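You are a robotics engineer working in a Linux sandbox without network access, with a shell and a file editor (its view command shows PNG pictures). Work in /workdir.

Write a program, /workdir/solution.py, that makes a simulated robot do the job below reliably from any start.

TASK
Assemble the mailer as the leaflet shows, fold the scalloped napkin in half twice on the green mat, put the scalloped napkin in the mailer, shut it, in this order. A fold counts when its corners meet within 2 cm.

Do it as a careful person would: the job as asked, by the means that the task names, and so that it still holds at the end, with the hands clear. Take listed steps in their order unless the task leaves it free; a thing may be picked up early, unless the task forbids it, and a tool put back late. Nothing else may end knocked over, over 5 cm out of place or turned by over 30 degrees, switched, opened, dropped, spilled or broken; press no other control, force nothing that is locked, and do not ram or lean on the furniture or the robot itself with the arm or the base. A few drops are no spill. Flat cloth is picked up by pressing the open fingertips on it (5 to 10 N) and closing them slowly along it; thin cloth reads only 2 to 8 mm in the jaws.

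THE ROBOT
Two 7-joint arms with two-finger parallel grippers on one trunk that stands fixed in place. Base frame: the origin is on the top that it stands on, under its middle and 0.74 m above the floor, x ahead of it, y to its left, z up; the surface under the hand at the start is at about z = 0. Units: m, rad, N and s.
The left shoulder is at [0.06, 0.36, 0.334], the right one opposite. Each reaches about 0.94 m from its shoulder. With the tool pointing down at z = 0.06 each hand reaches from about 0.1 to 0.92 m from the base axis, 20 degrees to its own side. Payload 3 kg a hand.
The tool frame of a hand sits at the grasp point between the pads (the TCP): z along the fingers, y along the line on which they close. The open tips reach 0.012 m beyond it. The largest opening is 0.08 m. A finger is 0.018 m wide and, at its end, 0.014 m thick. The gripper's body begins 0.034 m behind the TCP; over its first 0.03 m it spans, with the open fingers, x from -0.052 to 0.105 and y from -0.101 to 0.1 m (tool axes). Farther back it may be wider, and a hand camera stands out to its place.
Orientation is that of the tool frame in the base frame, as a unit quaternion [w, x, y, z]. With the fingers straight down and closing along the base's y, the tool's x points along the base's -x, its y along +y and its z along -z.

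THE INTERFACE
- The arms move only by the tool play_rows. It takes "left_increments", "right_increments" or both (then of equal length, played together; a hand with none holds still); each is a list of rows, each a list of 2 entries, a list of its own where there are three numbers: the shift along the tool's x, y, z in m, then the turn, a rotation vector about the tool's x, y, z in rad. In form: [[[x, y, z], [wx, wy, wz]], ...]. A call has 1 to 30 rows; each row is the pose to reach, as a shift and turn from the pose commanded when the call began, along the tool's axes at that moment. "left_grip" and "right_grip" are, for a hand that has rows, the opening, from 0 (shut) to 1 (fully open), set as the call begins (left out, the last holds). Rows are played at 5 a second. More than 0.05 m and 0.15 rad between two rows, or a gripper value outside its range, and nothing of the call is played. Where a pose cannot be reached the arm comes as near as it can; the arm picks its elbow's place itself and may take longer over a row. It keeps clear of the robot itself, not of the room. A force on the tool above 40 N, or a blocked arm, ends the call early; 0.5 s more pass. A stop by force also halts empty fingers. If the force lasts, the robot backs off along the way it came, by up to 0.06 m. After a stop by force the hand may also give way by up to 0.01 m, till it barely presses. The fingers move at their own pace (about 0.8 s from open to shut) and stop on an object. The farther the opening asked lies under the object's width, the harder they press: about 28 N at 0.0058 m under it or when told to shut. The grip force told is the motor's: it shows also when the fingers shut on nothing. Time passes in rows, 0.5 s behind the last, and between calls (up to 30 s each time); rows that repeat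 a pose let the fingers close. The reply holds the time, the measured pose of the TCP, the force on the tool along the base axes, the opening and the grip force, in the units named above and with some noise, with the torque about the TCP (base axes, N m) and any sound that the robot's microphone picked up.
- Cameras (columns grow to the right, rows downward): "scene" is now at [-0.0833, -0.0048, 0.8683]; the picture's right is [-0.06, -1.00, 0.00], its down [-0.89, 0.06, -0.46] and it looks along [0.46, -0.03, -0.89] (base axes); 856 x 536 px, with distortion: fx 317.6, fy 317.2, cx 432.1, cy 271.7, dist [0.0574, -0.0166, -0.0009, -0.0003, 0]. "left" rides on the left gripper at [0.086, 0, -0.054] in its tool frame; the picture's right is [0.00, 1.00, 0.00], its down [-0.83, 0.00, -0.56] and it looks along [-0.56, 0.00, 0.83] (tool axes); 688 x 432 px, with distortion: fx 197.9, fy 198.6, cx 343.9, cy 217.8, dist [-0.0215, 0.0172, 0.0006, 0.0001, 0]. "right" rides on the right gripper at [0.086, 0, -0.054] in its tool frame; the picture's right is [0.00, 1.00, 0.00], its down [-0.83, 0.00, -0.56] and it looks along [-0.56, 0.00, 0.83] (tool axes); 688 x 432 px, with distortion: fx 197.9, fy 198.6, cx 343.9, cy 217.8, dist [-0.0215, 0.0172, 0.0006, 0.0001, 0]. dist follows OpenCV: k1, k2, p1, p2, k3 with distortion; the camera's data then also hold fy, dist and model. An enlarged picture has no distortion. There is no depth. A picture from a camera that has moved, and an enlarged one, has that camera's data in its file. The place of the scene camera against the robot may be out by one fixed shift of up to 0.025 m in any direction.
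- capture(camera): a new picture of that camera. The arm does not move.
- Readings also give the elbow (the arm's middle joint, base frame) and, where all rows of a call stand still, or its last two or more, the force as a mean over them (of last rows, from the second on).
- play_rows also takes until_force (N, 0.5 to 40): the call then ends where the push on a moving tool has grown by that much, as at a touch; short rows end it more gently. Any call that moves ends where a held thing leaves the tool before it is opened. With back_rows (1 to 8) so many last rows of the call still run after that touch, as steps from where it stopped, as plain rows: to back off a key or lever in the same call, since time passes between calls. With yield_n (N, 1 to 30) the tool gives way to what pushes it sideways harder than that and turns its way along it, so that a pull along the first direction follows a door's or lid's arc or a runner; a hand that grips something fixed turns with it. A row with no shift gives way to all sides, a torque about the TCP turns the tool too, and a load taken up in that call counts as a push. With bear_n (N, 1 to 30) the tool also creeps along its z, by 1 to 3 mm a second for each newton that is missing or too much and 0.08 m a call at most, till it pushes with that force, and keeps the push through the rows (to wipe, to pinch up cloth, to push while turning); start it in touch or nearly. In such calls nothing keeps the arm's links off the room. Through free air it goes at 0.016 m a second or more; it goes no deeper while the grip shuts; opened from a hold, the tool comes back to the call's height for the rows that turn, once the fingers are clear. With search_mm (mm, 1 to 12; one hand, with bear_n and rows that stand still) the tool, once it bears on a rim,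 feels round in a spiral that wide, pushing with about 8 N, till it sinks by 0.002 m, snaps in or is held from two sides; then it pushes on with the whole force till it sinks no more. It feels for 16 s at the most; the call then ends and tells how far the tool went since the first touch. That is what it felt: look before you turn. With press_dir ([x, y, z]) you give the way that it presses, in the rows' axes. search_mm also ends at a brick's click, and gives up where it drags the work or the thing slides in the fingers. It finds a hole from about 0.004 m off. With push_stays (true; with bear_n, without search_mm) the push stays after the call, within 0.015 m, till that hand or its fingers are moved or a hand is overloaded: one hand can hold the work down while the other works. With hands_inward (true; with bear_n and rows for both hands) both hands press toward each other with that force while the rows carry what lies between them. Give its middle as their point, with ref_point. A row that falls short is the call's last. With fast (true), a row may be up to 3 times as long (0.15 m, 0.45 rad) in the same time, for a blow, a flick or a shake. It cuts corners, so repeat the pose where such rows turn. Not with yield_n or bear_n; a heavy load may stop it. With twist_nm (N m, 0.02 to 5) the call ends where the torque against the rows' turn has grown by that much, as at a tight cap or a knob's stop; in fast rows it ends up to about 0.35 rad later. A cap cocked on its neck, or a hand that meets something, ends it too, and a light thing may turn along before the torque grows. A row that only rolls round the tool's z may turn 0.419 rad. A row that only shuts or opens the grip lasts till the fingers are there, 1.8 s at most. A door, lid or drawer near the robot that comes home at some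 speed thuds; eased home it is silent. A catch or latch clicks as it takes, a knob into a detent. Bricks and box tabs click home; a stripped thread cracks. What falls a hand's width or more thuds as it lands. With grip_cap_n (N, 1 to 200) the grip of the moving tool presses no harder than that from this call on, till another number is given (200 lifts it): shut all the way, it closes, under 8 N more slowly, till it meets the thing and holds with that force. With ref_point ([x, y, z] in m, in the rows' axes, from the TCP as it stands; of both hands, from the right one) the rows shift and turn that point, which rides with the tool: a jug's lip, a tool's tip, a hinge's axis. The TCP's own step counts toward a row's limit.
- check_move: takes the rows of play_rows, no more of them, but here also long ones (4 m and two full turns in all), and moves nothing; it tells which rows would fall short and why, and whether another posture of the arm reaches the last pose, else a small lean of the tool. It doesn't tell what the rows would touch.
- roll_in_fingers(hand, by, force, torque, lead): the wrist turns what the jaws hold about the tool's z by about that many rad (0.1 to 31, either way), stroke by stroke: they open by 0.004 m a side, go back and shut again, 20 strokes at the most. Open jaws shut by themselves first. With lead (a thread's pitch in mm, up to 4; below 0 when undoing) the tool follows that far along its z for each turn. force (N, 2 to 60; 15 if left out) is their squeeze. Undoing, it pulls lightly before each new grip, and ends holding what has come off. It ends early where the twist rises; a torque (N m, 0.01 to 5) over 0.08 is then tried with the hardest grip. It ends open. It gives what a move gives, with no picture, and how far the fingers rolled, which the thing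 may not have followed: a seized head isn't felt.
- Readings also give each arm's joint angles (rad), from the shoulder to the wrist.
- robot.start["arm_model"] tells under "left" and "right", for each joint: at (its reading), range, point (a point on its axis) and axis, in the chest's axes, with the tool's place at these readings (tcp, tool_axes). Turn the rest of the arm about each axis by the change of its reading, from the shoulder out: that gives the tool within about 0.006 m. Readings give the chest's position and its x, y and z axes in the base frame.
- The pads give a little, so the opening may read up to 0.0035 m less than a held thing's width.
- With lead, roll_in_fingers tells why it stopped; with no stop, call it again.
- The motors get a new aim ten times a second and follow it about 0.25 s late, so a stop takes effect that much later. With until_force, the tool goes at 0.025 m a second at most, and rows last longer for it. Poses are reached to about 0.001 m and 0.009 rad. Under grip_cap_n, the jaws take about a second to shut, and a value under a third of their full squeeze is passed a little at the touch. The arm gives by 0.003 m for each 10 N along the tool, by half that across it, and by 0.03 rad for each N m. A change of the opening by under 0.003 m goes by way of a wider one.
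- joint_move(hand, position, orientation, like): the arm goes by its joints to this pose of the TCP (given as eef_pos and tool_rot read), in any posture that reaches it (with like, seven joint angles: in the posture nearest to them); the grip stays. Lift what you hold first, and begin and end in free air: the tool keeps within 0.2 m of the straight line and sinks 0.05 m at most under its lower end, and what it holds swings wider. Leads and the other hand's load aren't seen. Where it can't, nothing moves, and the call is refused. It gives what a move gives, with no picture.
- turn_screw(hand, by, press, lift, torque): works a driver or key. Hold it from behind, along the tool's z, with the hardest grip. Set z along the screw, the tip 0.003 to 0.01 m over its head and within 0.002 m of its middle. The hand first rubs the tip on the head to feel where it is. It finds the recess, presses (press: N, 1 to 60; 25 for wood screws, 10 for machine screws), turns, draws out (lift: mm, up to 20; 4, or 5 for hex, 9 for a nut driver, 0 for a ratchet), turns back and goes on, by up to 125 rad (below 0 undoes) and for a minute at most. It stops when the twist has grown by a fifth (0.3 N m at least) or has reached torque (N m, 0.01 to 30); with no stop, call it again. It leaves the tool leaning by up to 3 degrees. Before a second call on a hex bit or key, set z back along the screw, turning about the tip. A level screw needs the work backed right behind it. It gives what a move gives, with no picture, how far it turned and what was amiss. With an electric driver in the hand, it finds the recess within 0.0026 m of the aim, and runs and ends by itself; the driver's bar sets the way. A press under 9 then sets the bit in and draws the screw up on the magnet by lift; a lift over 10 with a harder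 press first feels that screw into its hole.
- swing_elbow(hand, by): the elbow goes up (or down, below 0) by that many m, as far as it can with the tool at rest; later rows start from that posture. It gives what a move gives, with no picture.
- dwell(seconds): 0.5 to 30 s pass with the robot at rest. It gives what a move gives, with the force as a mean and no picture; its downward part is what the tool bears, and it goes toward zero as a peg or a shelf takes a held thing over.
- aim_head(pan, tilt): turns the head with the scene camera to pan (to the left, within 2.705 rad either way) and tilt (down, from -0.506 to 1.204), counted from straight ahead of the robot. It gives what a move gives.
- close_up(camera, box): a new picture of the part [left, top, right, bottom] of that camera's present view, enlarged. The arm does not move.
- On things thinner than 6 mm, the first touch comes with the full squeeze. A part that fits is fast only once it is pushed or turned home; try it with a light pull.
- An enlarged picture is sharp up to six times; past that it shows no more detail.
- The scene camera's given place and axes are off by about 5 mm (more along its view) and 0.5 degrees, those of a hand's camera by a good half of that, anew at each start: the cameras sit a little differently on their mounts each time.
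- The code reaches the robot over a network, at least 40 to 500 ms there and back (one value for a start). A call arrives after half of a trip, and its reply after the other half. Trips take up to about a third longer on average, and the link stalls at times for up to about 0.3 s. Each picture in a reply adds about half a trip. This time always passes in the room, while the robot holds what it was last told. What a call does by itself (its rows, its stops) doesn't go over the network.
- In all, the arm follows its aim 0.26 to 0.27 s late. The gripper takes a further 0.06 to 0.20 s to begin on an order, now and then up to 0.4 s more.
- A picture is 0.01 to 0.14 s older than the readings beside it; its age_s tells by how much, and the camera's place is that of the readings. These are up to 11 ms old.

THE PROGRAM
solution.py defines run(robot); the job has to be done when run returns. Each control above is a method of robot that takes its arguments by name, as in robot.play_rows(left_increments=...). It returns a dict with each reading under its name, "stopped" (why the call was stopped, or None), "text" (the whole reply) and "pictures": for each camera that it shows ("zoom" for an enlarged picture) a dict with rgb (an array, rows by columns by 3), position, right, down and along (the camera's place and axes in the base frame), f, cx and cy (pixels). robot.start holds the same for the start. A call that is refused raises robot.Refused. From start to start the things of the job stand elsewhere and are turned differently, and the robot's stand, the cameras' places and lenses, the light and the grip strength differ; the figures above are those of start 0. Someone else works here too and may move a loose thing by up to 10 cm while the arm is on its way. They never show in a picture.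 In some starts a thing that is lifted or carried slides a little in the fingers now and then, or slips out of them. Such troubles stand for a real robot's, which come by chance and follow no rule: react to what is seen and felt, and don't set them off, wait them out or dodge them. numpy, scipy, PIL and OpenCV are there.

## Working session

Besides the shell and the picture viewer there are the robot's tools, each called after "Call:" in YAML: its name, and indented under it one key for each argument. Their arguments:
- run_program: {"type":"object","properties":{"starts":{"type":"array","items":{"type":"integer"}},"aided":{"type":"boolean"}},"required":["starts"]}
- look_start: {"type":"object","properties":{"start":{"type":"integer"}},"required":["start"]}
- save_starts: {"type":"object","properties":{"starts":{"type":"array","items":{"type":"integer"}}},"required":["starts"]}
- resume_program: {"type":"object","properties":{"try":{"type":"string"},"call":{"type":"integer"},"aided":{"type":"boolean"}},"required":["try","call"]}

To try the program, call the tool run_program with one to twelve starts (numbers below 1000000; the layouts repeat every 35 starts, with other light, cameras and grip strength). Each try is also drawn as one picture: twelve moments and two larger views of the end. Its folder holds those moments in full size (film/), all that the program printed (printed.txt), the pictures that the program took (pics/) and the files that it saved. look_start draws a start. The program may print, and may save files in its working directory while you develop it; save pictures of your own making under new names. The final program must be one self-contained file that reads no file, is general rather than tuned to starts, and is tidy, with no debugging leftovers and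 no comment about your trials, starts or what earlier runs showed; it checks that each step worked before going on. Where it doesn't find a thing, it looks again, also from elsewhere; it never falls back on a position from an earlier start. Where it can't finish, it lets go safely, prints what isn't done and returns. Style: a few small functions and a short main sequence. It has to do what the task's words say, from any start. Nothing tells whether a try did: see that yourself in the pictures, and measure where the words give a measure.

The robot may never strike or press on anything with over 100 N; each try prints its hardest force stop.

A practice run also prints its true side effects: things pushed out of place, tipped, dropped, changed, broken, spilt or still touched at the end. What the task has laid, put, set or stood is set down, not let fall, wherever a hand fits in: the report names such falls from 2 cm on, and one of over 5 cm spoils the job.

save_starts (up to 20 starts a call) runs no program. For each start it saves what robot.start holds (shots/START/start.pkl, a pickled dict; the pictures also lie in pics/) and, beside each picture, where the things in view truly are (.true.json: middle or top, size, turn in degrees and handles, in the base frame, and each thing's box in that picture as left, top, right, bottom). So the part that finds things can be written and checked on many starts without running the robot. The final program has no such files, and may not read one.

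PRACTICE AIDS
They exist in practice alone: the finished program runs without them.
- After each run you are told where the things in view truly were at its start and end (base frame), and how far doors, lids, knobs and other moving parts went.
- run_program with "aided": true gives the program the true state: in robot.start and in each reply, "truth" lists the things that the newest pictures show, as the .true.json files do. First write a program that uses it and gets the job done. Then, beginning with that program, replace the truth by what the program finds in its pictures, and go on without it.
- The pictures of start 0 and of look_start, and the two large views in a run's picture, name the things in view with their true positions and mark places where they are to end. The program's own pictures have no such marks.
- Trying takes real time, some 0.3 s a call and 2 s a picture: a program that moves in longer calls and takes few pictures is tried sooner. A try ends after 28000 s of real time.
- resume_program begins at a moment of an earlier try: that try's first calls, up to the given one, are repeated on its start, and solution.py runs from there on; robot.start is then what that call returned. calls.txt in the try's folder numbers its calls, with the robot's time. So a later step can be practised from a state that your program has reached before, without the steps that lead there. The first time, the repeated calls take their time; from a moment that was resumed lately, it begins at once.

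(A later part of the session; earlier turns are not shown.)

```bash
cd /workdir; cat src/box.py
```

```text
# ---------------------------------------------------------------- assembling the mailer

SQUARE = 82          # a fold counts as square from this angle on


def sweep(start, end, step=6):
    return np.linspace(start, end, int(abs(end - start) / step) + 2)


def hold_down(rig, hand, touching, newtons=14, opening=0.08):
    travel(rig, hand, shift(z=0.015) @ touching, opening)
    rig.press(hand, touching, newtons)


def hold_side(rig, hand, side, lean=0):
    """Press on a flat side wall; a hand that leans out has its camera outside."""
    touching = tool((0.185, -0.005, CARD), 0 if lean else 180, lean, 0, (HALF, 0, 0))
    hold_down(rig, hand, rig.box @ mirror(touching, side))


def let_up(rig, hand, height=0.06):
    rig.go(hand, shift(z=0.008) @ rig.aim[hand], speed=0.03)
    rig.go(hand, shift(z=height) @ rig.aim[hand])


def take_front_wall(rig, hand='left', side=-1):
    """Grip the front wall upright near its end on `side`, leaning out of the other hand's way."""
    def at(y, z):
        return shift(y=y) @ spin(ACROSS, 5, (0, -WALL_Y, 0)) @ mirror(tool((0.066, -WALL_Y, z), 0, 15, 0), side)
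    if rig.holder == (hand, side):
        return
    early, low = -0.01 * (rig.folds['front'] < 70), 0.032 if rig.packed else 0.018
    travel(rig, hand, rig.box @ at(early, 0.065), grip=0.08 if early else 0.03)
    rig.go(hand, rig.box @ at(early, 0.011 if early else low), speed=0.08)
    if early:
        rig.go(hand, rig.box @ at(0, 0.011), grip=0.06, speed=0.02)
        rig.go(hand, rig.aim[hand], grip=0.03, rest=1)
        rig.go(hand, rig.box @ at(0, low + 0.002), grip=0, speed=0.01)
        rig.go(hand, rig.box @ at(0, low), speed=0.01)
    rig.grasp(hand, 'the front wall')
    rig.holder, rig.held, rig.folds['front'] = (hand, side), at(0, low), 85


def hold_front_wall(rig, hand, side, newtons=10):
    take_front_wall(rig, hand, side)
    rig.go(hand, shift(z=-0.0004 * newtons) @ rig.box @ rig.held, speed=0.01)


def let_go(rig):
    if rig.holder:
        hand, rig.holder = rig.holder[0], None
        rig.go(hand, rig.box @ rig.held, speed=0.02)
        rig.folds['front'] = 86 if max(rig.folds['outer', 1], rig.folds['outer', -1]) > 45 else 52
        release(rig, hand, 0.08 if rig.folds['front'] < 70 else 0.03)


def release(rig, hand, opening=0.08, back=0.05):
    rig.set_grip(hand, opening)
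    rig.go(hand, rig.aim[hand] @ shift(z=-back), speed=0.1)


def slide_box(rig, path):
    rig.go(rig.holder[0], *[place @ rig.held for place in [rig.box] + path], speed=0.08, rate=0.5, rest=1)
    rig.box = path[-1]


def edge_grips():
    """Pairs of hand poses in which the flat blank is clamped between the shut fingers, by opposite edges."""
    pairs = [[(x, y, 0), (-x, y, 180)] for x, y in ((.1255, .245), (.177, .105), (.177, -.105), (.1985, 0))]
    pairs += [[(x, .13, 90), (x, -.13, 270)] for x in (.137, -.137)]
    return [{hand: tool((x, y, 0.001), out + 90 - 90 * sign, point=(-sign * HALF, 0, 0))
             for hand, (x, y, out), sign in zip(HANDS, pair[::order], signs)}
            for pair in pairs for order in (1, -1) for signs in ((1, 1), (1, -1), (-1, 1), (-1, -1))]


def carry_blank(rig, grip, path):
    outward = (grip['left'] - grip['right'])[:3, 3]
    outward /= np.linalg.norm(outward)

    def hands(places, out, z=0.):
        return {hand: [place @ shift(*side * out * outward + z * UP) @ grip[hand] for place in places]
                for hand, side in zip(HANDS, (1, -1))}
    for hand, (pose,) in hands([rig.box], 0.01, 0.02).items():
        travel(rig, hand, pose, grip=0)
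    rig.move(hands([rig.box], 0.01, 0.003), speed=0.05, rest=2)
    for hand in HANDS:
        rig.settle(hand)
    rig.move(hands([rig.box], 0.01), speed=0.02)
    for out in np.arange(0, -0.0035, -0.0006):
        rig.move(hands([rig.box], out), speed=0.015, rest=2)
        if (rig.force('left') - rig.force('right')) @ rig.box[:3, :3] @ outward > 5:
            break
    rig.move(hands([rig.box] + path, out, 0.003), speed=0.06, rate=0.25, rest=1)
    rig.box = path[-1]
    rig.move(hands([rig.box], 0.008, 0.003), speed=0.02)
    rig.move(hands([rig.box], 0.008, 0.05))


def edge_pose(first, second, lean=0., overlap=0.):
    """Open fingers at a flap's edge (frame: y into the flap); each is given as (advance, height)."""
    (y1, z1), (y2, z2) = first, second
    span = 0.08 + THICK
    return (shift(0, (y1 + y2) / 2, (z1 + z2) / 2 + 0.07 * abs(z1 - z2))
            @ spin(UP, np.degrees((y1 - y2) / span))
            @ spin((0, -1, 0), np.degrees((z1 - z2) / span))
            @ tool((0, 0, 0), -90, lean, -90, (-HALF, 0, -overlap)))


def walk_edge_up(rig, hand, edge, push=4.5, low=0.0008, high=0.015):
    """Get the edge of a flat flap onto the faces of the fingers; returns the edge frame as felt.

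    One finger lifts the edge by friction, the other stays low and takes it over.
    """
    start = edge @ edge_pose((-0.004, low), (-0.008, low))
    travel(rig, hand, shift(z=0.02) @ start, grip=0.08)
    rig.go(hand, shift(z=0.003) @ start, speed=0.05, rest=2)
    rig.settle(hand)
    rig.go(hand, start, speed=0.02)
    edge, inward = edge @ shift(y=-0.004), edge[:3, 1]
    leaning = [((0, z), (0, z), lean, (z - 0.002 - 2 * HALF * sin(lean)) / cos(lean))
               for lean, z in zip((8, 16, 24, 32), np.linspace(high, 0.018, 4))]
    for steps, rest in (([((0, low), (-0.004, low))], 8),
                        ([((0, high), (-0.004, low)), ((0, high), (0, low)), ((-0.004, high), (0, low))], 1),
                        ([((-0.004, 0.002), (0, 0.002)), ((0, 0.002), (0, 0.002))] + leaning, 1)):
        poses = [edge @ edge_pose(*step) for step in steps]
        rig.go(hand, *poses, speed=0.006, rate=0.2 if len(steps) > 3 else 0.08, rest=rest, bear_n=push,
               press_dir=(rig.aim[hand][:3, :3].T @ inward).tolist())
        edge = edge @ shift(y=(rig.aim[hand] - poses[-1])[:3, 3] @ inward)
    return edge


def raise_front_wall(rig, facing=180):
    hold_down(rig, 'right', rig.box @ tool((0, 0.04, CARD + 0.0533 * sin(5.5)), facing, 5.5, 90), 18)
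    edge = walk_edge_up(rig, 'left', rig.box @ flat(0, -WALL_Y - WALL, 0))
    arc = [(WALL * (1 - cos(t)) + 0.003, 0.012 + WALL * sin(t)) for t in (10, 18, 26, 35, 50, 70, 90)]
    rig.go('left', *[edge @ edge_pose(p, p, 35, 0.007) for p in arc], speed=0.02, rate=0.3, rest=2)
    rig.go('left', shift(*-0.045 * edge[:3, 1]) @ rig.aim['left'], speed=0.04)
    rig.folds['front'] = 48
    let_up(rig, 'right')


def lid_arc(box, start, end):
    """Poses of a hand behind the lid that take it from one slope to another."""
    poses = []
    for slope in sweep(start, end):
        r = LID_REACH - np.interp(slope, (15, 30, 60, 112, 135, 155), (0.004, 0.01, 0.02, 0.03, 0.11, 0.14))
        lean = np.interp(slope, (15, 45, 100, 130, 155), (5, 12, 20, 20, 15))
        poses.append(box @ tool((0, WALL_Y + r * cos(slope), r * sin(slope)), 90, lean, 90, (-HALF, 0, 0)))
    return poses


def raise_back_wall(rig, x=0.07, lean=12, angle=58):
    """Break the back crease by swinging the base up round it."""
    def swung(start, end):
        return [rig.box @ shift(0, 2 * WALL_Y - 0.171 * cos(t) - 0.002 * (1 - sin(t)), 0.171 * sin(t)) @ rig.held
                for t in sweep(start, end)]
    take_front_wall(rig)
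    hold_down(rig, 'right', rig.box @ tool((x, 0.11, CARD), 90, lean, 90, (HALF, 0, 0)), 15, 0)
    rig.go('left', *swung(0, angle), speed=0.08, rest=1)
    rig.call('dwell', seconds=3)
    rig.go('left', *swung(angle, 34), speed=0.1)
    rig.go('right', shift(z=0.008) @ rig.aim['right'], speed=0.03)
    rig.go('right', rig.box @ shift(0.03, 0.03, 0.12) @ np.linalg.inv(rig.box) @ rig.aim['right'])
    rig.go('left', *swung(34, 0), speed=0.1, rest=1, folding={'back': 26})


def crease_back_wall(rig, hand, side, lean, angle=145):
    hold_side(rig, other(hand), side, lean)
    start = rig.folds['back'] - 11
    travel(rig, hand, lid_arc(rig.box, start, start)[0], grip=0.05)
    rig.go(hand, *lid_arc(rig.box, start, angle), speed=0.12, rest=1, folding={'back': angle})
    rig.call('dwell', seconds=4)
    rig.go(hand, *lid_arc(rig.box, angle, 65), speed=0.12, rest=1, folding={'back': 78, 'lid': 8})
    let_up(rig, other(hand))


def fold_ear(rig, hand, side, end):
    """Fold an ear of the front (`end` -1) or back (1) wall far enough that it stays square."""
    name = 'back ear' if end > 0 else 'front ear'
    wall = panel_poses(np.eye(4), rig.folds)[name.split()[0]]

    def pusher(t, clear=0.):
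        ear = wall @ spin((0, -1, 0), t, (0.095, 0, CARD / 2))
        normal = -ear[:3, 2]
        if end > 0:
            pose, along = tool((0, 0, 0), np.interp(t, (10, 110, 150), (0, -75, -95)), 12, -65), 0.068
        else:
            pose, along = tool((0, 0, 0), 0, 10, 40), 0.05
        corners = [pose[:3, :3] @ (x, y * (THICK + 0.25 * z), -z) for x in (-HALF, HALF) for y in (-1, 1)
                   for z in (0, 0.018)]
        stand_off = CARD / 2 + clear - min(corner @ normal for corner in corners)
        at = apply(ear, (0.095 + np.interp(t, (0, 140), (along, 0.043)), end * (WALL_Y + 0.018), CARD / 2))
        return rig.box @ mirror(shift(*at + stand_off * normal) @ pose, side)
    first, last = rig.folds[name, side], 161 if end > 0 else 157
    start = pusher(first - 3, 0.008)
    travel(rig, hand, shift(*0.025 * side * (end > 0) * rig.box[:3, 0]) @ start, grip=0)
    rig.go(hand, start, *[pusher(t) for t in sweep(first, last, 10)], speed=0.06, rest=1)
    rig.call('dwell', seconds=3)
    rig.go(hand, *[pusher(t) for t in sweep(last, 80, 10)], speed=0.08)
    rig.go(hand, shift(*0.02 * side * (end > 0) * rig.box[:3, 0] + 0.05 * UP) @ rig.aim[hand])
    rig.folds[name, side] = 90


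def fold_ears(rig, hand, side):
    hold_front_wall(rig, other(hand), -side)
    for end, name in ((-1, 'front ear'), (1, 'back ear')):
        if rig.folds[name, side] < SQUARE:
            fold_ear(rig, hand, side, end)


def close_side(rig, hand, side):
    """Stand a side wall up, roll its inner wall over the ears and pinch the tabs home."""
    def pusher(x, z, lean, across):
        """The point of the finger ends that lies `across` from the hand's middle, inward, is at (x, z)."""
        return rig.box @ mirror(tool((x, -0.046, z), -90, lean, 0, (0, across, 0)), side)

    def on_arc(t, opening=0.):
        r = np.interp(t, (7, 40), (0.087, 0.083))
        return pusher(0.098 + r * cos(t), CARD / 2 + r * sin(t), 20, opening / 2 + THICK)

    def on_inner_wall(bend, along):
        x = 0.098 - 0.0067 * sin(bend / 2) - along * sin(bend) + CARD / 2 * cos(bend)
        z = 0.0498 + 0.0067 * cos(bend / 2) + along * cos(bend) + CARD / 2 * sin(bend)
        return pusher(x, z, 20, wide / 2 + THICK)
    holder, wide = other(hand), 0.05
    hold_front_wall(rig, holder, -side)
    held, pressing = rig.box @ rig.held, rig.aim[holder]
    far = 0.098 if rig.folds['outer', -side] > 45 else 0.2
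    roll = spin(rig.box[:3, 1], -side * np.degrees(0.048 / (0.2 + far)), apply(rig.box, (-side * far, 0, 0)))
    travel(rig, hand, shift(*0.035 * side * rig.box[:3, 0] + 0.004 * UP) @ on_arc(7), grip=0)
    rig.go(holder, held, roll @ held, speed=0.04, rate=0.15, rest=1)
    rig.go(hand, on_arc(7), speed=0.04, rest=1)
    rig.go(holder, held, pressing, speed=0.02, rate=0.1, rest=1)
    rig.go(hand, *[on_arc(t) for t in sweep(7, 52)], speed=0.04, rest=1)
    rig.go(hand, *[on_arc(t, wide) for t in sweep(66, 88)], grip=wide, speed=0.04, rest=1)
    rig.go(hand, *[on_inner_wall(t, 0.026 + t / 7000) for t in sweep(10, 70, 10)], speed=0.03, rest=1)
    rig.go(hand, pusher(0.119, 0.038, 20, -wide / 2), speed=0.02)
    rig.go(hand, pusher(0.102, 0.036, 10, -0.018), pusher(0.083, 0.033, 0, 0), grip=0.036, speed=0.02)
    for z in (0.033, 0.018, 0.013, 0.02, 0.016):
        rig.go(hand, pusher(0.088, z, 0, 0), pusher(0.0935, z, 0, 0), speed=0.025)
        rig.set_grip(hand, 0, rest=3)
        home = rig.width(hand) < 0.0115 and click_home(rig, hand)
        rig.go(hand, pusher(0.0935, z, 0, 0), grip=0.027, grip_cap_n=200, rest=2, speed=0.025)
        if home:
            break
    rig.go(hand, pusher(0.0935, 0.075, 0, 0), speed=0.1)
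    if home:
        rig.clicked.add(side)
    rig.folds.update({(name, side): 90 for name in ('outer', 'top', 'inner', 'front ear', 'back ear')})
    rig.folds['back'] = 86


def click_home(rig, hand):
    """With a side wall pinched lightly, draw its inner layer down till the tabs are heard."""
    rig.go(hand, rig.aim[hand], grip=0, grip_cap_n=12, rest=2)
    for _ in range(3):
        if rig.heard('click') or rig.force(hand)[2] > 28:
            break
        rig.go(hand, shift(z=-0.004) @ rig.aim[hand], speed=0.01, rest=1)
    return rig.heard('click')


# ---------------------------------------------------------------- the lid
# Lid frame: origin on its hinge, z along it, y out of its top; its tilt is 0 upright and 90 shut.

LID = 0.1697


def lid_frame(tilt):
    return shift(0, 0.089, 0.0495) @ spin(ACROSS, tilt)


def lid_tilt(rig):
    return rig.folds['back'] + rig.folds['lid'] - 90


def fold_wing(rig, hand, side, lean=45, facing=0, angle=105):
    def gripping(t, back=0.):
        pose = spin(UP, -t, (0.087, 0, 0)) @ tool((0.104, 0, 0.132), facing, lean, 0) @ shift(z=-back)
        return rig.box @ lid_frame(lid_tilt(rig)) @ mirror(pose, side)
    hold_front_wall(rig, other(hand), -side)
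    travel(rig, hand, gripping(0, 0.045), grip=0.05)
    rig.go(hand, gripping(0), speed=0.08)
    rig.grasp(hand, 'a flap of the lid')
    rig.go(hand, *[gripping(t) for t in sweep(0, angle, 8)], rest=1, folding={('wing', side): angle})
    rig.call('dwell', seconds=3)
    rig.go(hand, *[gripping(t) for t in sweep(angle, 60, 8)], folding={('wing', side): 60})
    release(rig, hand, 0.03, 0.045)


def fold_tuck(rig, hand, side, lean=0, facing=0, angle=100):
    def gripping(t, back=0.):
        pose = spin(ACROSS, t, (0, 0, LID)) @ tool((0.03, 0, LID + 0.011), facing, lean, 0) @ shift(z=-back)
        return rig.box @ lid_frame(lid_tilt(rig)) @ mirror(pose, side)
    hold_front_wall(rig, other(hand), -side)
    travel(rig, hand, gripping(0, 0.045), grip=0.06)
    rig.go(hand, gripping(0), speed=0.08)
    rig.grasp(hand, 'a flap of the lid')
    rig.go(hand, *[gripping(t) for t in sweep(0, angle, 8)], rest=1, folding={'tuck': angle})
    rig.call('dwell', seconds=3)
    rig.go(hand, *[gripping(t) for t in sweep(angle, 58, 8)], folding={'tuck': 58})
    release(rig, hand, 0.03, 0.045)


def lower_lid(rig, pitch=55, lean=45, end=78, stay=63):
    """Clamp the wings in with both hands and bring the lid down till the side walls hold them."""
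    def clamps(tilt, out=0., sink=0.):
        pose = (shift(0.085 + out, -0.002, 0.135 - sink) @ spin(UP, -6) @ spin(ACROSS, -pitch)
                @ tool((0, 0, 0), 0, lean, 0, (-HALF, 0, 0)))
        return {hand: rig.box @ lid_frame(tilt) @ mirror(pose, side) for hand, side in zip(HANDS, (-1, 1))}

    def both(stages, **options):
        rig.move({hand: [stage[hand] for stage in stages] for hand in HANDS}, **options)
    start = lid_tilt(rig)
    for hand in HANDS:
        travel(rig, hand, clamps(start, 0.04)[hand], grip=0)
    both([clamps(start, 0.02), clamps(start)], speed=0.02, rest=1, folding={('wing', 1): 90, ('wing', -1): 90})
    both([clamps(t, 0, np.interp(t, (start, start + 5, 45), (0, 0.002, 0.001))) for t in sweep(start, end, 4)],
         speed=0.05, rest=1, folding={'lid': end + 4})
    rig.call('dwell', seconds=5)
    both([clamps(t) for t in sweep(end, stay, 4)], speed=0.05, rest=1, folding={'lid': stay})
    both([clamps(stay, 0.015)], speed=0.02)
    both([clamps(stay, 0.04), clamps(20, 0.04)], speed=0.12)


def tuck_in(rig, hand, side, stop_lean=30, stop_nod=18, lean=21):
    """With the other hand as a stop behind the mailer, curl the tuck in behind the front wall and press the lid shut."""
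    def curling(tilt, out=0.):
        pose = tool((0.012, -0.166 - out, -0.018), 180, 32, -90, (0, -0.02, 0), lean)
        return rig.box @ lid_frame(tilt) @ mirror(spin(ACROSS, -90) @ pose, side)

    def on_lid(z):
        return rig.box @ mirror(tool((0.005, -0.07, z), 180, 0, 0, (HALF, 0.0266, 0), lean), side)
    stop = rig.box @ mirror(tool((0.02, 0.092, 0.029), 90, stop_lean, 0, (-HALF, 0, 0), stop_nod), side)
    travel(rig, other(hand), shift(*0.012 * rig.box[:3, 1]) @ stop, grip=0.04)
    rig.go(other(hand), stop, speed=0.03)
    travel(rig, hand, curling(50, 0.022), grip=0.04)
    rig.go(hand, *[curling(t, 0.022) for t in sweep(50, 68)], speed=0.05, rest=1, folding={'lid': 72})
    rig.go(hand, curling(68), speed=0.03, rest=1, folding={'tuck': 102})
    rig.go(hand, *[curling(t) for t in sweep(68, 80, 3)], speed=0.02, rest=1, folding={'lid': 84})
    rig.go(hand, curling(80, 0.015), on_lid(0.11), speed=0.05)
    rig.go(hand, on_lid(0.06), speed=0.04)
    rig.press(hand, on_lid(0.0511), 8)
    rig.call('dwell', seconds=4)
    let_up(rig, hand)
    rig.go(other(hand), shift(*0.015 * rig.box[:3, 1]) @ stop, speed=0.05)
    rig.folds.update(lid=90, tuck=90)
```

```bash
cd /workdir; cat src/napkin.py src/main.py dev/aid.py dev/c1.py
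```

```text
# ---------------------------------------------------------------- the napkin

CLOTH = 0.004         # height of its top on the mat
QUARTER = 0.1225      # side of the napkin when folded twice


def pinch(rig, hand, spot, opening, firm=True):
    """Press the open fingers on the cloth at `spot` and close them along it."""
    for attempt in range(5):
        rig.go(hand, shift(z=0.004) @ spot, shift(z=0.0005) @ spot, speed=0.05, grip=opening, rest=1)
        try:
            if firm and attempt < 2:
                for grip in ({}, {hand: 0.001}):
                    rig.play({hand: [rig.aim[hand]] * 4}, grip, {'bear_n': 6}, again=0)
                rig.go(hand, shift(z=0.003) @ spot, rest=1)
            else:
                rig.play({hand: [shift(z=z / 1000) @ spot for z in (-2, -2, -2, 3, 8)]}, {hand: 0.001}, {}, again=0)
        except Failed:
            pass
        rig.go(hand, shift(z=0.008) @ spot, rest=1)
        if 0.0013 < rig.width(hand) < 0.0045:
            return
    raise Failed('the napkin could not be pinched')


def lay(rig, spots, way, length, opening=0.014):
    """Let hanging cloth down along `way` from where the hands end, at `spots`, and leave it."""
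    rig.move({hand: [shift(*(length + 0.01) * (1 - sin(t)) * way + ((length - 0.003) * cos(t) + 0.003) * UP) @ spot
                     for t in range(0, 91, 15)] for hand, spot in spots.items()}, speed=0.06, rest=1)
    rig.move({hand: [shift(*0.003 * UP - opening / 2 * way) @ rig.aim[hand]] for hand in spots},
             grip=dict.fromkeys(spots, opening), rest=3)
    rig.move({hand: [shift(z=0.05) @ rig.aim[hand]] for hand in spots}, speed=0.06)


def fold_by_ridge(rig, napkin, opening=0.028, length=0.105):
    """Lift the open napkin by its middle line, so that the halves hang together, and lay it down."""
    spots = {hand: napkin @ tool((0, 0.085 * side, CLOTH), 90 * side, nod=15, point=(HALF, 0, 0))
             for hand, side in (('right', -1), ('left', 1))}
    for hand, spot in spots.items():
        travel(rig, hand, shift(z=0.02) @ spot, opening)
    for hand, spot in spots.items():
        pinch(rig, hand, spot, opening, hand == 'right')
    far = napkin[:3, 0]
    rig.move({hand: [shift(*out * far + z * UP) @ spot
                     for out, z in ((0, 0.03), (0.3 * length, 0.8 * length), (length + 0.01, length + 0.03))]
              for hand, spot in spots.items()}, speed=0.1, rest=4)
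    lay(rig, spots, far, length)


def fold_over(rig, start, end, inset=0.055, opening=0.044, short=0.04):
    """Take the left end of the halved napkin over, so that its corners at `start` meet those at `end`."""
    span = np.linalg.norm(end - start)
    frame = flat(*start[:2], heading(end - start)) @ shift(y=-inset)

    def hand(along, z, lean=0):
        return frame @ tool((along, 0, z + THICK * sin(lean)), 270, lean, 0)
    travel(rig, 'left', hand(0.009, 0.024), opening)
    pinch(rig, 'left', hand(0.009, CLOTH), opening)
    rig.go('left', *[hand(0.009 + t * (span - short - 0.009), CLOTH * (1 + t) + z, lean) for t, z, lean in (
        (0, .009, 0), (.06, .027, 0), (.25, .052, 4), (.5, .06, 12), (.75, .045, 20), (.92, .018, 20), (1, 0, 20))],
        speed=0.08, rest=1)
    rig.go('left', hand(span - short + 0.01, 0.013), grip=0.04, rest=2)
    rig.go('left', *[hand(span - short + by, z) for by, z in ((.055, .013), *[(.06, .0055)] * 3, (.06, .013))],
           speed=0.04)
    rig.go('left', shift(z=0.03) @ rig.aim['left'], speed=0.06)


def pick_napkin(rig, quarter, opening=0.044):
    """Lift the folded napkin by its second fold; `quarter` has its origin at the loose corners."""
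    spot = quarter @ tool((-0.055, 0.11, CLOTH), 180)
    travel(rig, 'right', shift(z=0.02) @ spot, opening)
    pinch(rig, 'right', spot, opening)
    rig.go('right', shift(*0.15 * UP - 0.1 * quarter[:3, 1]) @ spot, speed=0.1, rest=2)


def lay_in_box(rig, side, nod=8, length=0.095):
    spot = rig.box @ tool((-0.052 * side, -0.008, 0.012), 270, nod=nod)
    way = side * rig.box[:3, 0]
    travel(rig, 'right', shift(*(length + 0.01) * way + 0.19 * UP) @ spot)
    lay(rig, {'right': spot}, way, length - 0.006)
    rig.go('right', shift(*0.06 * UP - 0.04 * rig.box[:3, 1]) @ rig.aim['right'])


# ---------------------------------------------------------------- the job

ATTEMPTS = 3


def approach(rig, step):
    """Bring the first hand of `step` over its place and look; tells whether the mailer is still where it was."""
    trial = Rehearsal(rig)
    step(trial)
    if trial.holder and trial.holder == rig.holder:
        return True
    if rig.holder:
        let_go(rig)
    hand, balls = swept(rig, step)
    stand_clear(rig, other(hand), balls)
    before, first = rig.box, trial.moments[0][1]
    travel(rig, hand, before @ shift(z=max(0., 0.14 - first[2, 3])) @ first)
    look(rig)
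    return np.dot(gap(before, rig.box), (1, 0.15)) < 0.025


def move_box(rig, grip, path):
    def sliding(rig):
        take_front_wall(rig, *grip)
        slide_box(rig, [rig.box @ place for place in relative])
    relative = [np.linalg.inv(rig.box) @ place for place in path]
    if approach(rig, sliding):
        stand_clear(rig, other(grip[0]), np.concatenate([swept(rig, sliding)[1]] + [
            as_balls(card_points(place, rig.folds, 0.06)) for place in path[2::3]]))
        take_front_wall(rig, *grip)
        slide_box(rig, path)
        look(rig)


def make_room(rig, ways, yaws):
    """Slide the mailer to where one of the `ways` of doing a step has room, and return that way."""
    for _ in range(4):
        way, grip, path = best_place(rig, ways, yaws)
        if not grip or rig.folds['lid'] >= 45:
            break
        move_box(rig, grip, path)
    return way


def place_blank(rig, ways, yaws):
    """The same for the flat blank, which takes both hands."""
    places = np.array([flat(x, rig.mat[1] - y, yaw) for x in np.arange(0.3, 0.5, 0.03)
                       for y in np.arange(0.32, 0.48, 0.03) for yaw in yaws])
    spare = np.max([step_gap(rig, way, places) for way in ways], 0)
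    places, enough = places[spare >= spare.max() - 0.005], spare.max() - 0.012
    for _ in range(5):
        here = [step_gap(rig, way, rig.box[None])[0] for way in ways]
        if max(here) > enough:
            break
        order = np.argsort([np.dot(gap(rig.box, place), (1, 0.2)) for place in places])
        grip, path = best_carry(rig, places[order[[0, len(order) // 4, len(order) // 2]]])
        if approach(rig, lambda rig: carry_blank(rig, grip, [rig.box])):
            carry_blank(rig, grip, path)
            look(rig)
    return ways[np.argmax(here)]


def achieve(rig, what, done, step, yaws, *variants):
    """Do `step` until `done` is seen to hold."""
    ways = [lambda rig, variant=variant: step(rig, *variant) for variant in variants]
    tries = 0
    while not done(rig.folds):
        tries += 1
        if tries > ATTEMPTS:
            raise Failed(what)
        try:
            place = make_room if rig.folds['front'] > 30 else place_blank
            way = place(rig, ways, range(yaws[0], yaws[1] + 1, 10))
            if approach(rig, way):
                way(rig)
            else:
                tries -= 0.7
        except Failed as trouble:
            print('%s: %s' % (what, trouble))
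            back_off(rig)
        look(rig)


def back_off(rig):
    """Open the hands where they are and lift them."""
    rig.holder = None
    rig.move({hand: [shift(z=0.003) @ rig.aim[hand]] for hand in HANDS}, grip=dict.fromkeys(HANDS, 0.04), rest=4)
    rig.move({hand: [shift(z=max(0., 0.14 - rig.aim[hand][2, 3])) @ rig.aim[hand]] for hand in HANDS}, speed=0.08)


def assemble(rig):
    achieve(rig, 'raise the front wall', lambda f: f['front'] > 35, raise_front_wall, (150, 220), (180,), (0,))
    achieve(rig, 'raise the back wall', lambda f: f['back'] > 16, raise_back_wall, (180, 240), ())
    achieve(rig, 'stand the back wall up', lambda f: f['back'] > 66, crease_back_wall, (150, 230),
            *[('right', side, lean) for side in (1, -1) for lean in (1, 18)])
    for hand, side, yaws in (('right', 1, (220, 290)), ('left', -1, (270, 320))):
        achieve(rig, 'fold the ears in', lambda f: min(f['front ear', side], f['back ear', side]) >= SQUARE,
                fold_ears, yaws, (hand, side))
    for hand, side in (('left', -1), ('right', 1)):
        achieve(rig, 'close the side walls', lambda f: side in rig.clicked and f['outer', side] > 75,
                close_side, (240, 310), (hand, side))
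    for side, yaws in ((1, (270, 310)), (-1, (120, 170))):
        achieve(rig, 'fold the wings', lambda f: f['wing', side] > 45, fold_wing, yaws,
                ('right', side, 45), ('right', side, 38))
    achieve(rig, 'fold the tuck', lambda f: f['tuck'] > 45, fold_tuck, (120, 300),
            *[('right', side, 15, 180) for side in (1, -1)])


def shut_lid(rig, pitch, lean):
    if rig.folds['lid'] < 45:
        lower_lid(rig, pitch, lean)
        look(rig)
    if rig.folds['lid'] >= 45:
        tuck_in(rig, 'left', 1)


def rest(rig):
    """Both hands away from the mat and the mailer."""
    things = np.concatenate([as_balls(card_points(rig.box, rig.folds)),
                             [(*rig.mat + (x, y), z, 0.12) for x in (-.1, 0, .1) for y in (-.1, 0, .1) for z in (0, .2)]])
    for hand in HANDS:
        stand_clear(rig, hand, things)


def fold_and_pack(rig):
    rig.keep_off = 0.11
    way = make_room(rig, [lambda rig, side=side: lay_in_box(rig, side) for side in (1, -1)], range(230, 301, 10))
    rig.keep_off = 0.
    let_go(rig)
    rest(rig)
    look(rig)
    fold_by_ridge(rig, see_open_napkin(rig))
    rest(rig)
    fold_over(rig, *see_halved_napkin(rig))
    rest(rig)
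    pick_napkin(rig, see_folded_napkin(rig))
    way(rig)
    rig.packed = True
    look(rig)


def shut(rig):
    achieve(rig, 'shut the lid', lambda f: f['lid'] > 84, shut_lid, (260, 290), (62, 45), (68, 45), (66, 52))
    rest(rig)


# ---------------------------------------------------------------- dev aids
import pickle,sys
np.set_printoptions(precision=3,suppress=True,linewidth=200)
MOCK=None
NAME={'front':'front wall','back':'back wall','lid':'lid','tuck':'tuck flap'}
for _s,_n in((1,'right'),(-1,'left')):
    for _k,_v in(('front ear','front ear'),('back ear','back ear'),('outer','outer wall'),('top','wall top'),('inner','inner wall'),('wing','lid wing')): NAME[_k,_s]=_n+' '+_v
def short(k): return k[0].upper() if isinstance(k,str) else 'rl'[k[1]<0]+k[0][0]
def log(*a): open('log.txt','a').write(' '.join(map(str,a))+'\n')
def caller():
    f=sys._getframe(2)
    while f.f_code.co_name in('play','move','go','set_grip','press','call','grasp','swing_to','travel'): f=f.f_back
    return '%s:%d'%(f.f_code.co_name,f.f_lineno-f.f_code.co_firstlineno)
class Dev(Rig):
    spare=None; errs=False
    def __init__(s,robot):
        s.T={}; s.n=0; s.looks=0; s.shown={}; s.stops=[]; s.note(robot.start); Rig.__init__(s,robot); s.cams=dict(robot.start.get('pictures') or {})
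        s.arms={h:Arm(robot.start if 'arm_model' in robot.start else START0,h) for h in HANDS}
    def note(s,r):
        for t in r.get('truth') or []: s.T[t['name']]=dict(t,n=s.n)
    def call(s,name,**k):
        s.n+=1; r=Rig.call(s,name,**k); s.note(r); s.cams.update(r.get('pictures') or {})
        if MOCK: return r
        extra=[l for l in r.get('text','').split('\n') if l and not l.startswith(('clock','left_','right_','chest','head','stops so far','picture','left joints','right joints'))]
        if r.get('stopped'): s.stops.append('#%d %s'%(s.n,caller()))
        if name not in('capture','close_up'):
            b=[s.arms[h].balls(posture(s,h)) for h in HANDS]; g=apart(b[0][:,8:],b[1][:,:19])[0]; g=min(g,apart(b[0][:,8:19],b[1][:,19:])[0])
            if g<.025: extra.insert(0,'gap%.0f'%(1000*g))
            if s.errs:
              for h in HANDS:
                rows=k.get(h+'_increments'); want=apply(s.aim[h],rows[-1][0]) if rows else vec(*k['position']) if k.get('hand')==h else None
                if want is not None: extra.insert(0,'e'+h[0]+str(np.round(1000*(s.pose(h)[:3,3]-want),1).tolist()).replace(' ',''))
            log('#%d %.0fs'%(s.n,s.now['clock']),caller(),s.changes(),*['%s%s w%.1f'%(h[0].upper(),str(np.round(s.force(h)).astype(int).tolist()).replace(' ',''),1000*s.width(h)) for h in HANDS if np.linalg.norm(s.force(h))>1.5 or h+'_grip' in k],' | '.join(extra)[:150])
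        return r
    def changes(s):
        m=s.T.get('mailer'); out=''
        if m:
            cur={'M':(*np.round(np.array(m['centre'])*1000).astype(int).tolist(),int(m['yaw'])%360,m.get('tilt'))}
            cur.update({short(k):int(round(s.T['mailer '+v]['now'])) for k,v in NAME.items() if 'mailer '+v in s.T})
            for k,v in cur.items():
                if (s.shown.get(k)!=v if k=='M' else abs(s.shown.get(k,0)-v)>1): out+=' %s=%s'%(k,str(v).replace(' ','')); s.shown[k]=v
        return out
    def snap(s,c='scene'): return s.call('capture',camera=c)['pictures'][c]
    def zoom(s,points,c='scene'):
        cam=s.cams.get(c) or s.snap(c)
        P=np.array(points)-cam['position']; z=P@cam['along']; x,y=P@cam['right']/z,P@cam['down']/z; g=1+.05*(x*x+y*y); u=np.c_[cam['cx']+cam['f']*x*g,cam['cy']+cam['f']*y*g]
        H,W=cam['rgb'].shape[:2]
        return s.call('close_up',camera=c,box=[int(x) for x in np.clip(np.r_[u.min(0)-22,u.max(0)+22],0,(W,H,W,H))])['pictures']['zoom']
    def true_state(s,since=-1):
        folds={k:s.T['mailer '+v]['now'] for k,v in NAME.items() if s.T.get('mailer '+v,{'n':-2})['n']>=since}
        m=s.T['mailer']; box=flat(*m['centre'][:2],m['yaw']); P=panel_poses(np.eye(4),{**s.folds,**folds}); A=[(0,0)]; B=[m['centre'][:2]]
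        for k in folds:
            t=s.T['mailer '+NAME[k]]; par,cr,way,_=PANELS[k]
            if t['n']>=m['n'] and (par=='base' or k in(('top',1),('top',-1),('inner',1),('inner',-1),'lid','tuck') and abs(t['pivot'][2]-.002)<.0011): A.append(cr); B.append(t['pivot'][:2])
        A,B=np.array(A,float),np.array(B); a,b=A-A.mean(0),B-B.mean(0)
        if len(A)>2:
            yaw=m['yaw']+np.clip(wrap(np.degrees(np.arctan2((a[:,0]*b[:,1]-a[:,1]*b[:,0]).sum(),(a*b).sum()))-m['yaw']),-.5,.5); box=flat(*m['centre'][:2],yaw)
        return box,folds
    def setup(s):
        if 'green mat' not in s.T or 'mailer leaflet' not in s.T or 'mailer' not in s.T: s.snap()
        s.mat=vec(*s.T['green mat']['top'][:2]); l=s.T.get('mailer leaflet',{'centre':[s.mat[0]+.265,s.mat[1]-.02]})['centre']; s.leaflet=(l[0]-.097,l[1]-.215)
        s.box,f=s.true_state(); s.folds.update(f)
        if MOCK:
            def extra(m,w,h,b):
                P=as_balls(card_points(s.box,s.folds,.06))
                if len(P) and not w.startswith(('slide_box','crease_back','raise_back')): m.log(w,h[0]+' card',apart(b[:13],P)+.01)
            MOCK.extra=extra
def aided_look(rig):
    if isinstance(rig,Rehearsal): return
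    if MOCK: MOCK.t+=1.8; return
    n=rig.n+1; pics={'scene':rig.zoom(card_points(rig.box,rig.folds))}; pics.update({h:rig.snap(h) for h in HANDS})
    box,folds=rig.true_state(n)
    for p in pics.values(): p['rgb']=cv2.imencode('.jpg',p['rgb'],[1,96])[1]
    rig.looks+=1
    pickle.dump(dict(pics=pics,where=sys._getframe(1).f_code.co_name,step=getattr(rig,'step',''),n=n,now={k:v for k,v in rig.now.items() if k not in('pictures','truth')},guess=(rig.box,dict(rig.folds)),truth=(box,folds),T=rig.T,holder=rig.holder,mat=rig.mat,
        arm={k:rig.robot.start.get(k,START0[k]) for k in START0}),open('look%03d.pkl'%rig.looks,'wb'))
    far,turn=gap(rig.box,box); log('   look %d moved %.0fmm %.1fdeg'%(rig.looks,far*1000,np.degrees(turn)),rig.changes())
    rig.box=box; rig.folds.update(folds)
    if rig.holder:
        held=np.linalg.inv(box)@rig.aim[rig.holder[0]]; rig.held=shift(z=rig.held[2,3]-held[2,3])@held
look=aided_look
def corners(rig,tag):
    if MOCK: return np.array([(*rig.mat+p,0) for p in {'open':((-.13,.12),(-.13,-.12),(.12,-.12),(.12,.12)),'half':((.09,.12),(.09,-.12),(.09,-.12),(.09,.12))}.get(tag,[(.09,-.13)]*4)])
    pic=rig.zoom([(*rig.mat+(x,y),0) for x in(-.14,.14) for y in(-.14,.14)]); t=rig.T['scalloped napkin']; C=np.array(t['own_corners'])
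    pic['rgb']=cv2.imencode('.jpg',pic['rgb'],[1,96])[1]; pickle.dump(dict(pic=pic,T=rig.T),open('nap_%s_%d.pkl'%(tag,rig.n),'wb'))
    if tag!='open': print('#%d'%rig.n,tag,str(np.round((C-[*rig.mat,0])*1000).astype(int).tolist()).replace(' ',''),'span %.0f'%(1000*np.linalg.norm(C[:,None]-C,axis=2).max()))
    return C
def see_open_napkin(rig):
    C=corners(rig,'open'); return flat(*rig.T['scalloped napkin']['centre'][:2],heading(C[2]+C[3]-C[0]-C[1]))
def see_halved_napkin(rig):
    C=corners(rig,'half'); return C[[0,3]].mean(0),C[[1,2]].mean(0)
def see_folded_napkin(rig):
    C=corners(rig,'quarter'); return flat(*C[[1,2]].mean(0)[:2],0)
_travel=travel
def travel(rig,hand,goal,grip=None):
    rig.spare=1; _travel(rig,hand,goal,grip)
    if not isinstance(rig,Rehearsal) and rig.spare<0.012: (print if MOCK else log)('     route spare %s %.3f'%(hand,rig.spare),sys._getframe(1).f_code.co_name,goal[:3,3])
_best_place=best_place
def best_place(rig,ways,yaws):
    way,grip,path=_best_place(rig,ways,yaws); (print if MOCK else log)('==',rig.step,way.__defaults__[0],np.array(rig.spare),grip,[(*np.round(t[:2,3]-[0,rig.mat[1]],2).tolist(),round(heading(t[:,0])%360)) for t in path[-1:]]); return way,grip,path
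_achieve=achieve
def achieve(rig,what,done,step,yaws,*variants):
    rig.step=step.__name__; tries=[]
    def counted(r,*a):
        if not isinstance(r,Rehearsal): tries.append(r.n); log('-- %s%s at call %d'%(rig.step,a,r.n))
        return step(r,*a)
    try: _achieve(rig,what,done,counted,yaws,*variants)
    finally:
        if not MOCK: print(rig.step[:12]+str(tries).replace(' ',''),end=' ')
    rig.step='pack'
def guarded(f):
    def g(robot):
        r=Dev(robot); r.step=''
        try: f(r)
        except Failed as e: print('\nFAILED',e)
        print('stops',*r.stops)
    return g
START0={'arm_model': {'left': {'at': [0.21607, -0.05044, 0.10263, 2.11569, 0.00576, 1.076, 0.31625], 'range': [[-2.86234, 2.86234], [-1.72788, 1.72788], [-2.86234, 2.86234], [0.10472, 3.03687], [-2.86234, 2.86234], [-0.57596, 3.12414], [-3.64774, 2.07694]], 'point': [[0.06, 0.36, 0.0], [0.06, 0.36, 0.0], [0.0445, 0.3634, 0.3156], [0.1227, 0.3376, 0.3198], [0.481, 0.22, 0.2101], [0.481, 0.22, 0.2101], [0.5647, 0.1927, 0.1031]], 'axis': [[0.0, 0.0, -1.0], [0.2143, 0.9768, 0.0], [0.0492, -0.0108, -0.9987], [0.3132, 0.9497, 0.0052], [-0.8366, 0.2733, 0.4748], [0.3106, 0.9506, 0.0001], [-0.0001, -0.0001, 1.0]], 'slides': [False, False, False, False, False, False, False], 'tcp': [0.5647, 0.1927, 0.0031], 'tool_axes': [[-1.0, -0.0004, -0.0001], [-0.0004, 1.0, 0.0001], [0.0001, 0.0001, -1.0]]}, 'right': {'at': [0.08412, -0.47927, 0.14434, 2.53457, 0.07522, 1.08333, 0.17663], 'range': [[-2.86234, 2.86234], [-1.72788, 1.72788], [-2.86234, 2.86234], [0.10472, 3.03687], [-2.86234, 2.86234], [-0.57596, 3.12414], [-3.64774, 2.07694]], 'point': [[0.06, -0.36, 0.0], [0.06, -0.36, 0.0], [-0.0852, -0.3722, 0.2804], [-0.014, -0.3543, 0.3181], [0.3568, -0.2817, 0.2109], [0.3568, -0.2817, 0.2109], [0.4434,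 -0.2662, 0.1039]], 'axis': [[0.0, 0.0, 1.0], [-0.084, 0.9965, 0.0], [-0.4594, -0.0387, 0.8874], [-0.2103, 0.9754, -0.0663], [0.8697, 0.1556, -0.4685], [-0.1761, 0.9844, 0.0], [-0.0001, 0.0, -1.0]], 'slides': [False, False, False, False, False, False, False], 'tcp': [0.4434, -0.2662, 0.0039], 'tool_axes': [[-1.0, -0.0004, 0.0001], [-0.0004, 1.0, 0.0], [-0.0001, 0.0, -1.0]]}}, 'chest position': [0.0, -0.0001, 0.334]}

def survey(rig):
    rig.go('left',shift(-.04,0,.05)@rig.aim['left'])
    look(rig)
    target=apply(rig.box,(0,.03,0))
    for hand,sides in(('right',((260,240,280),(110,130,90))),('left',((200,180,220),(50,70,30)))):
        stand_clear(rig,other(hand),np.array([(*target[:2],z,.2) for z in(.1,.3,.5)]))
        for facings in sides:
            go_to_view(rig,hand,target,facings); look(rig)
@guarded
def run(r):
    r.setup(); survey(r); assemble(r); print(); fold_and_pack(r); corners(r,'packed'); shut(r); look(r); print(r.changes())
```

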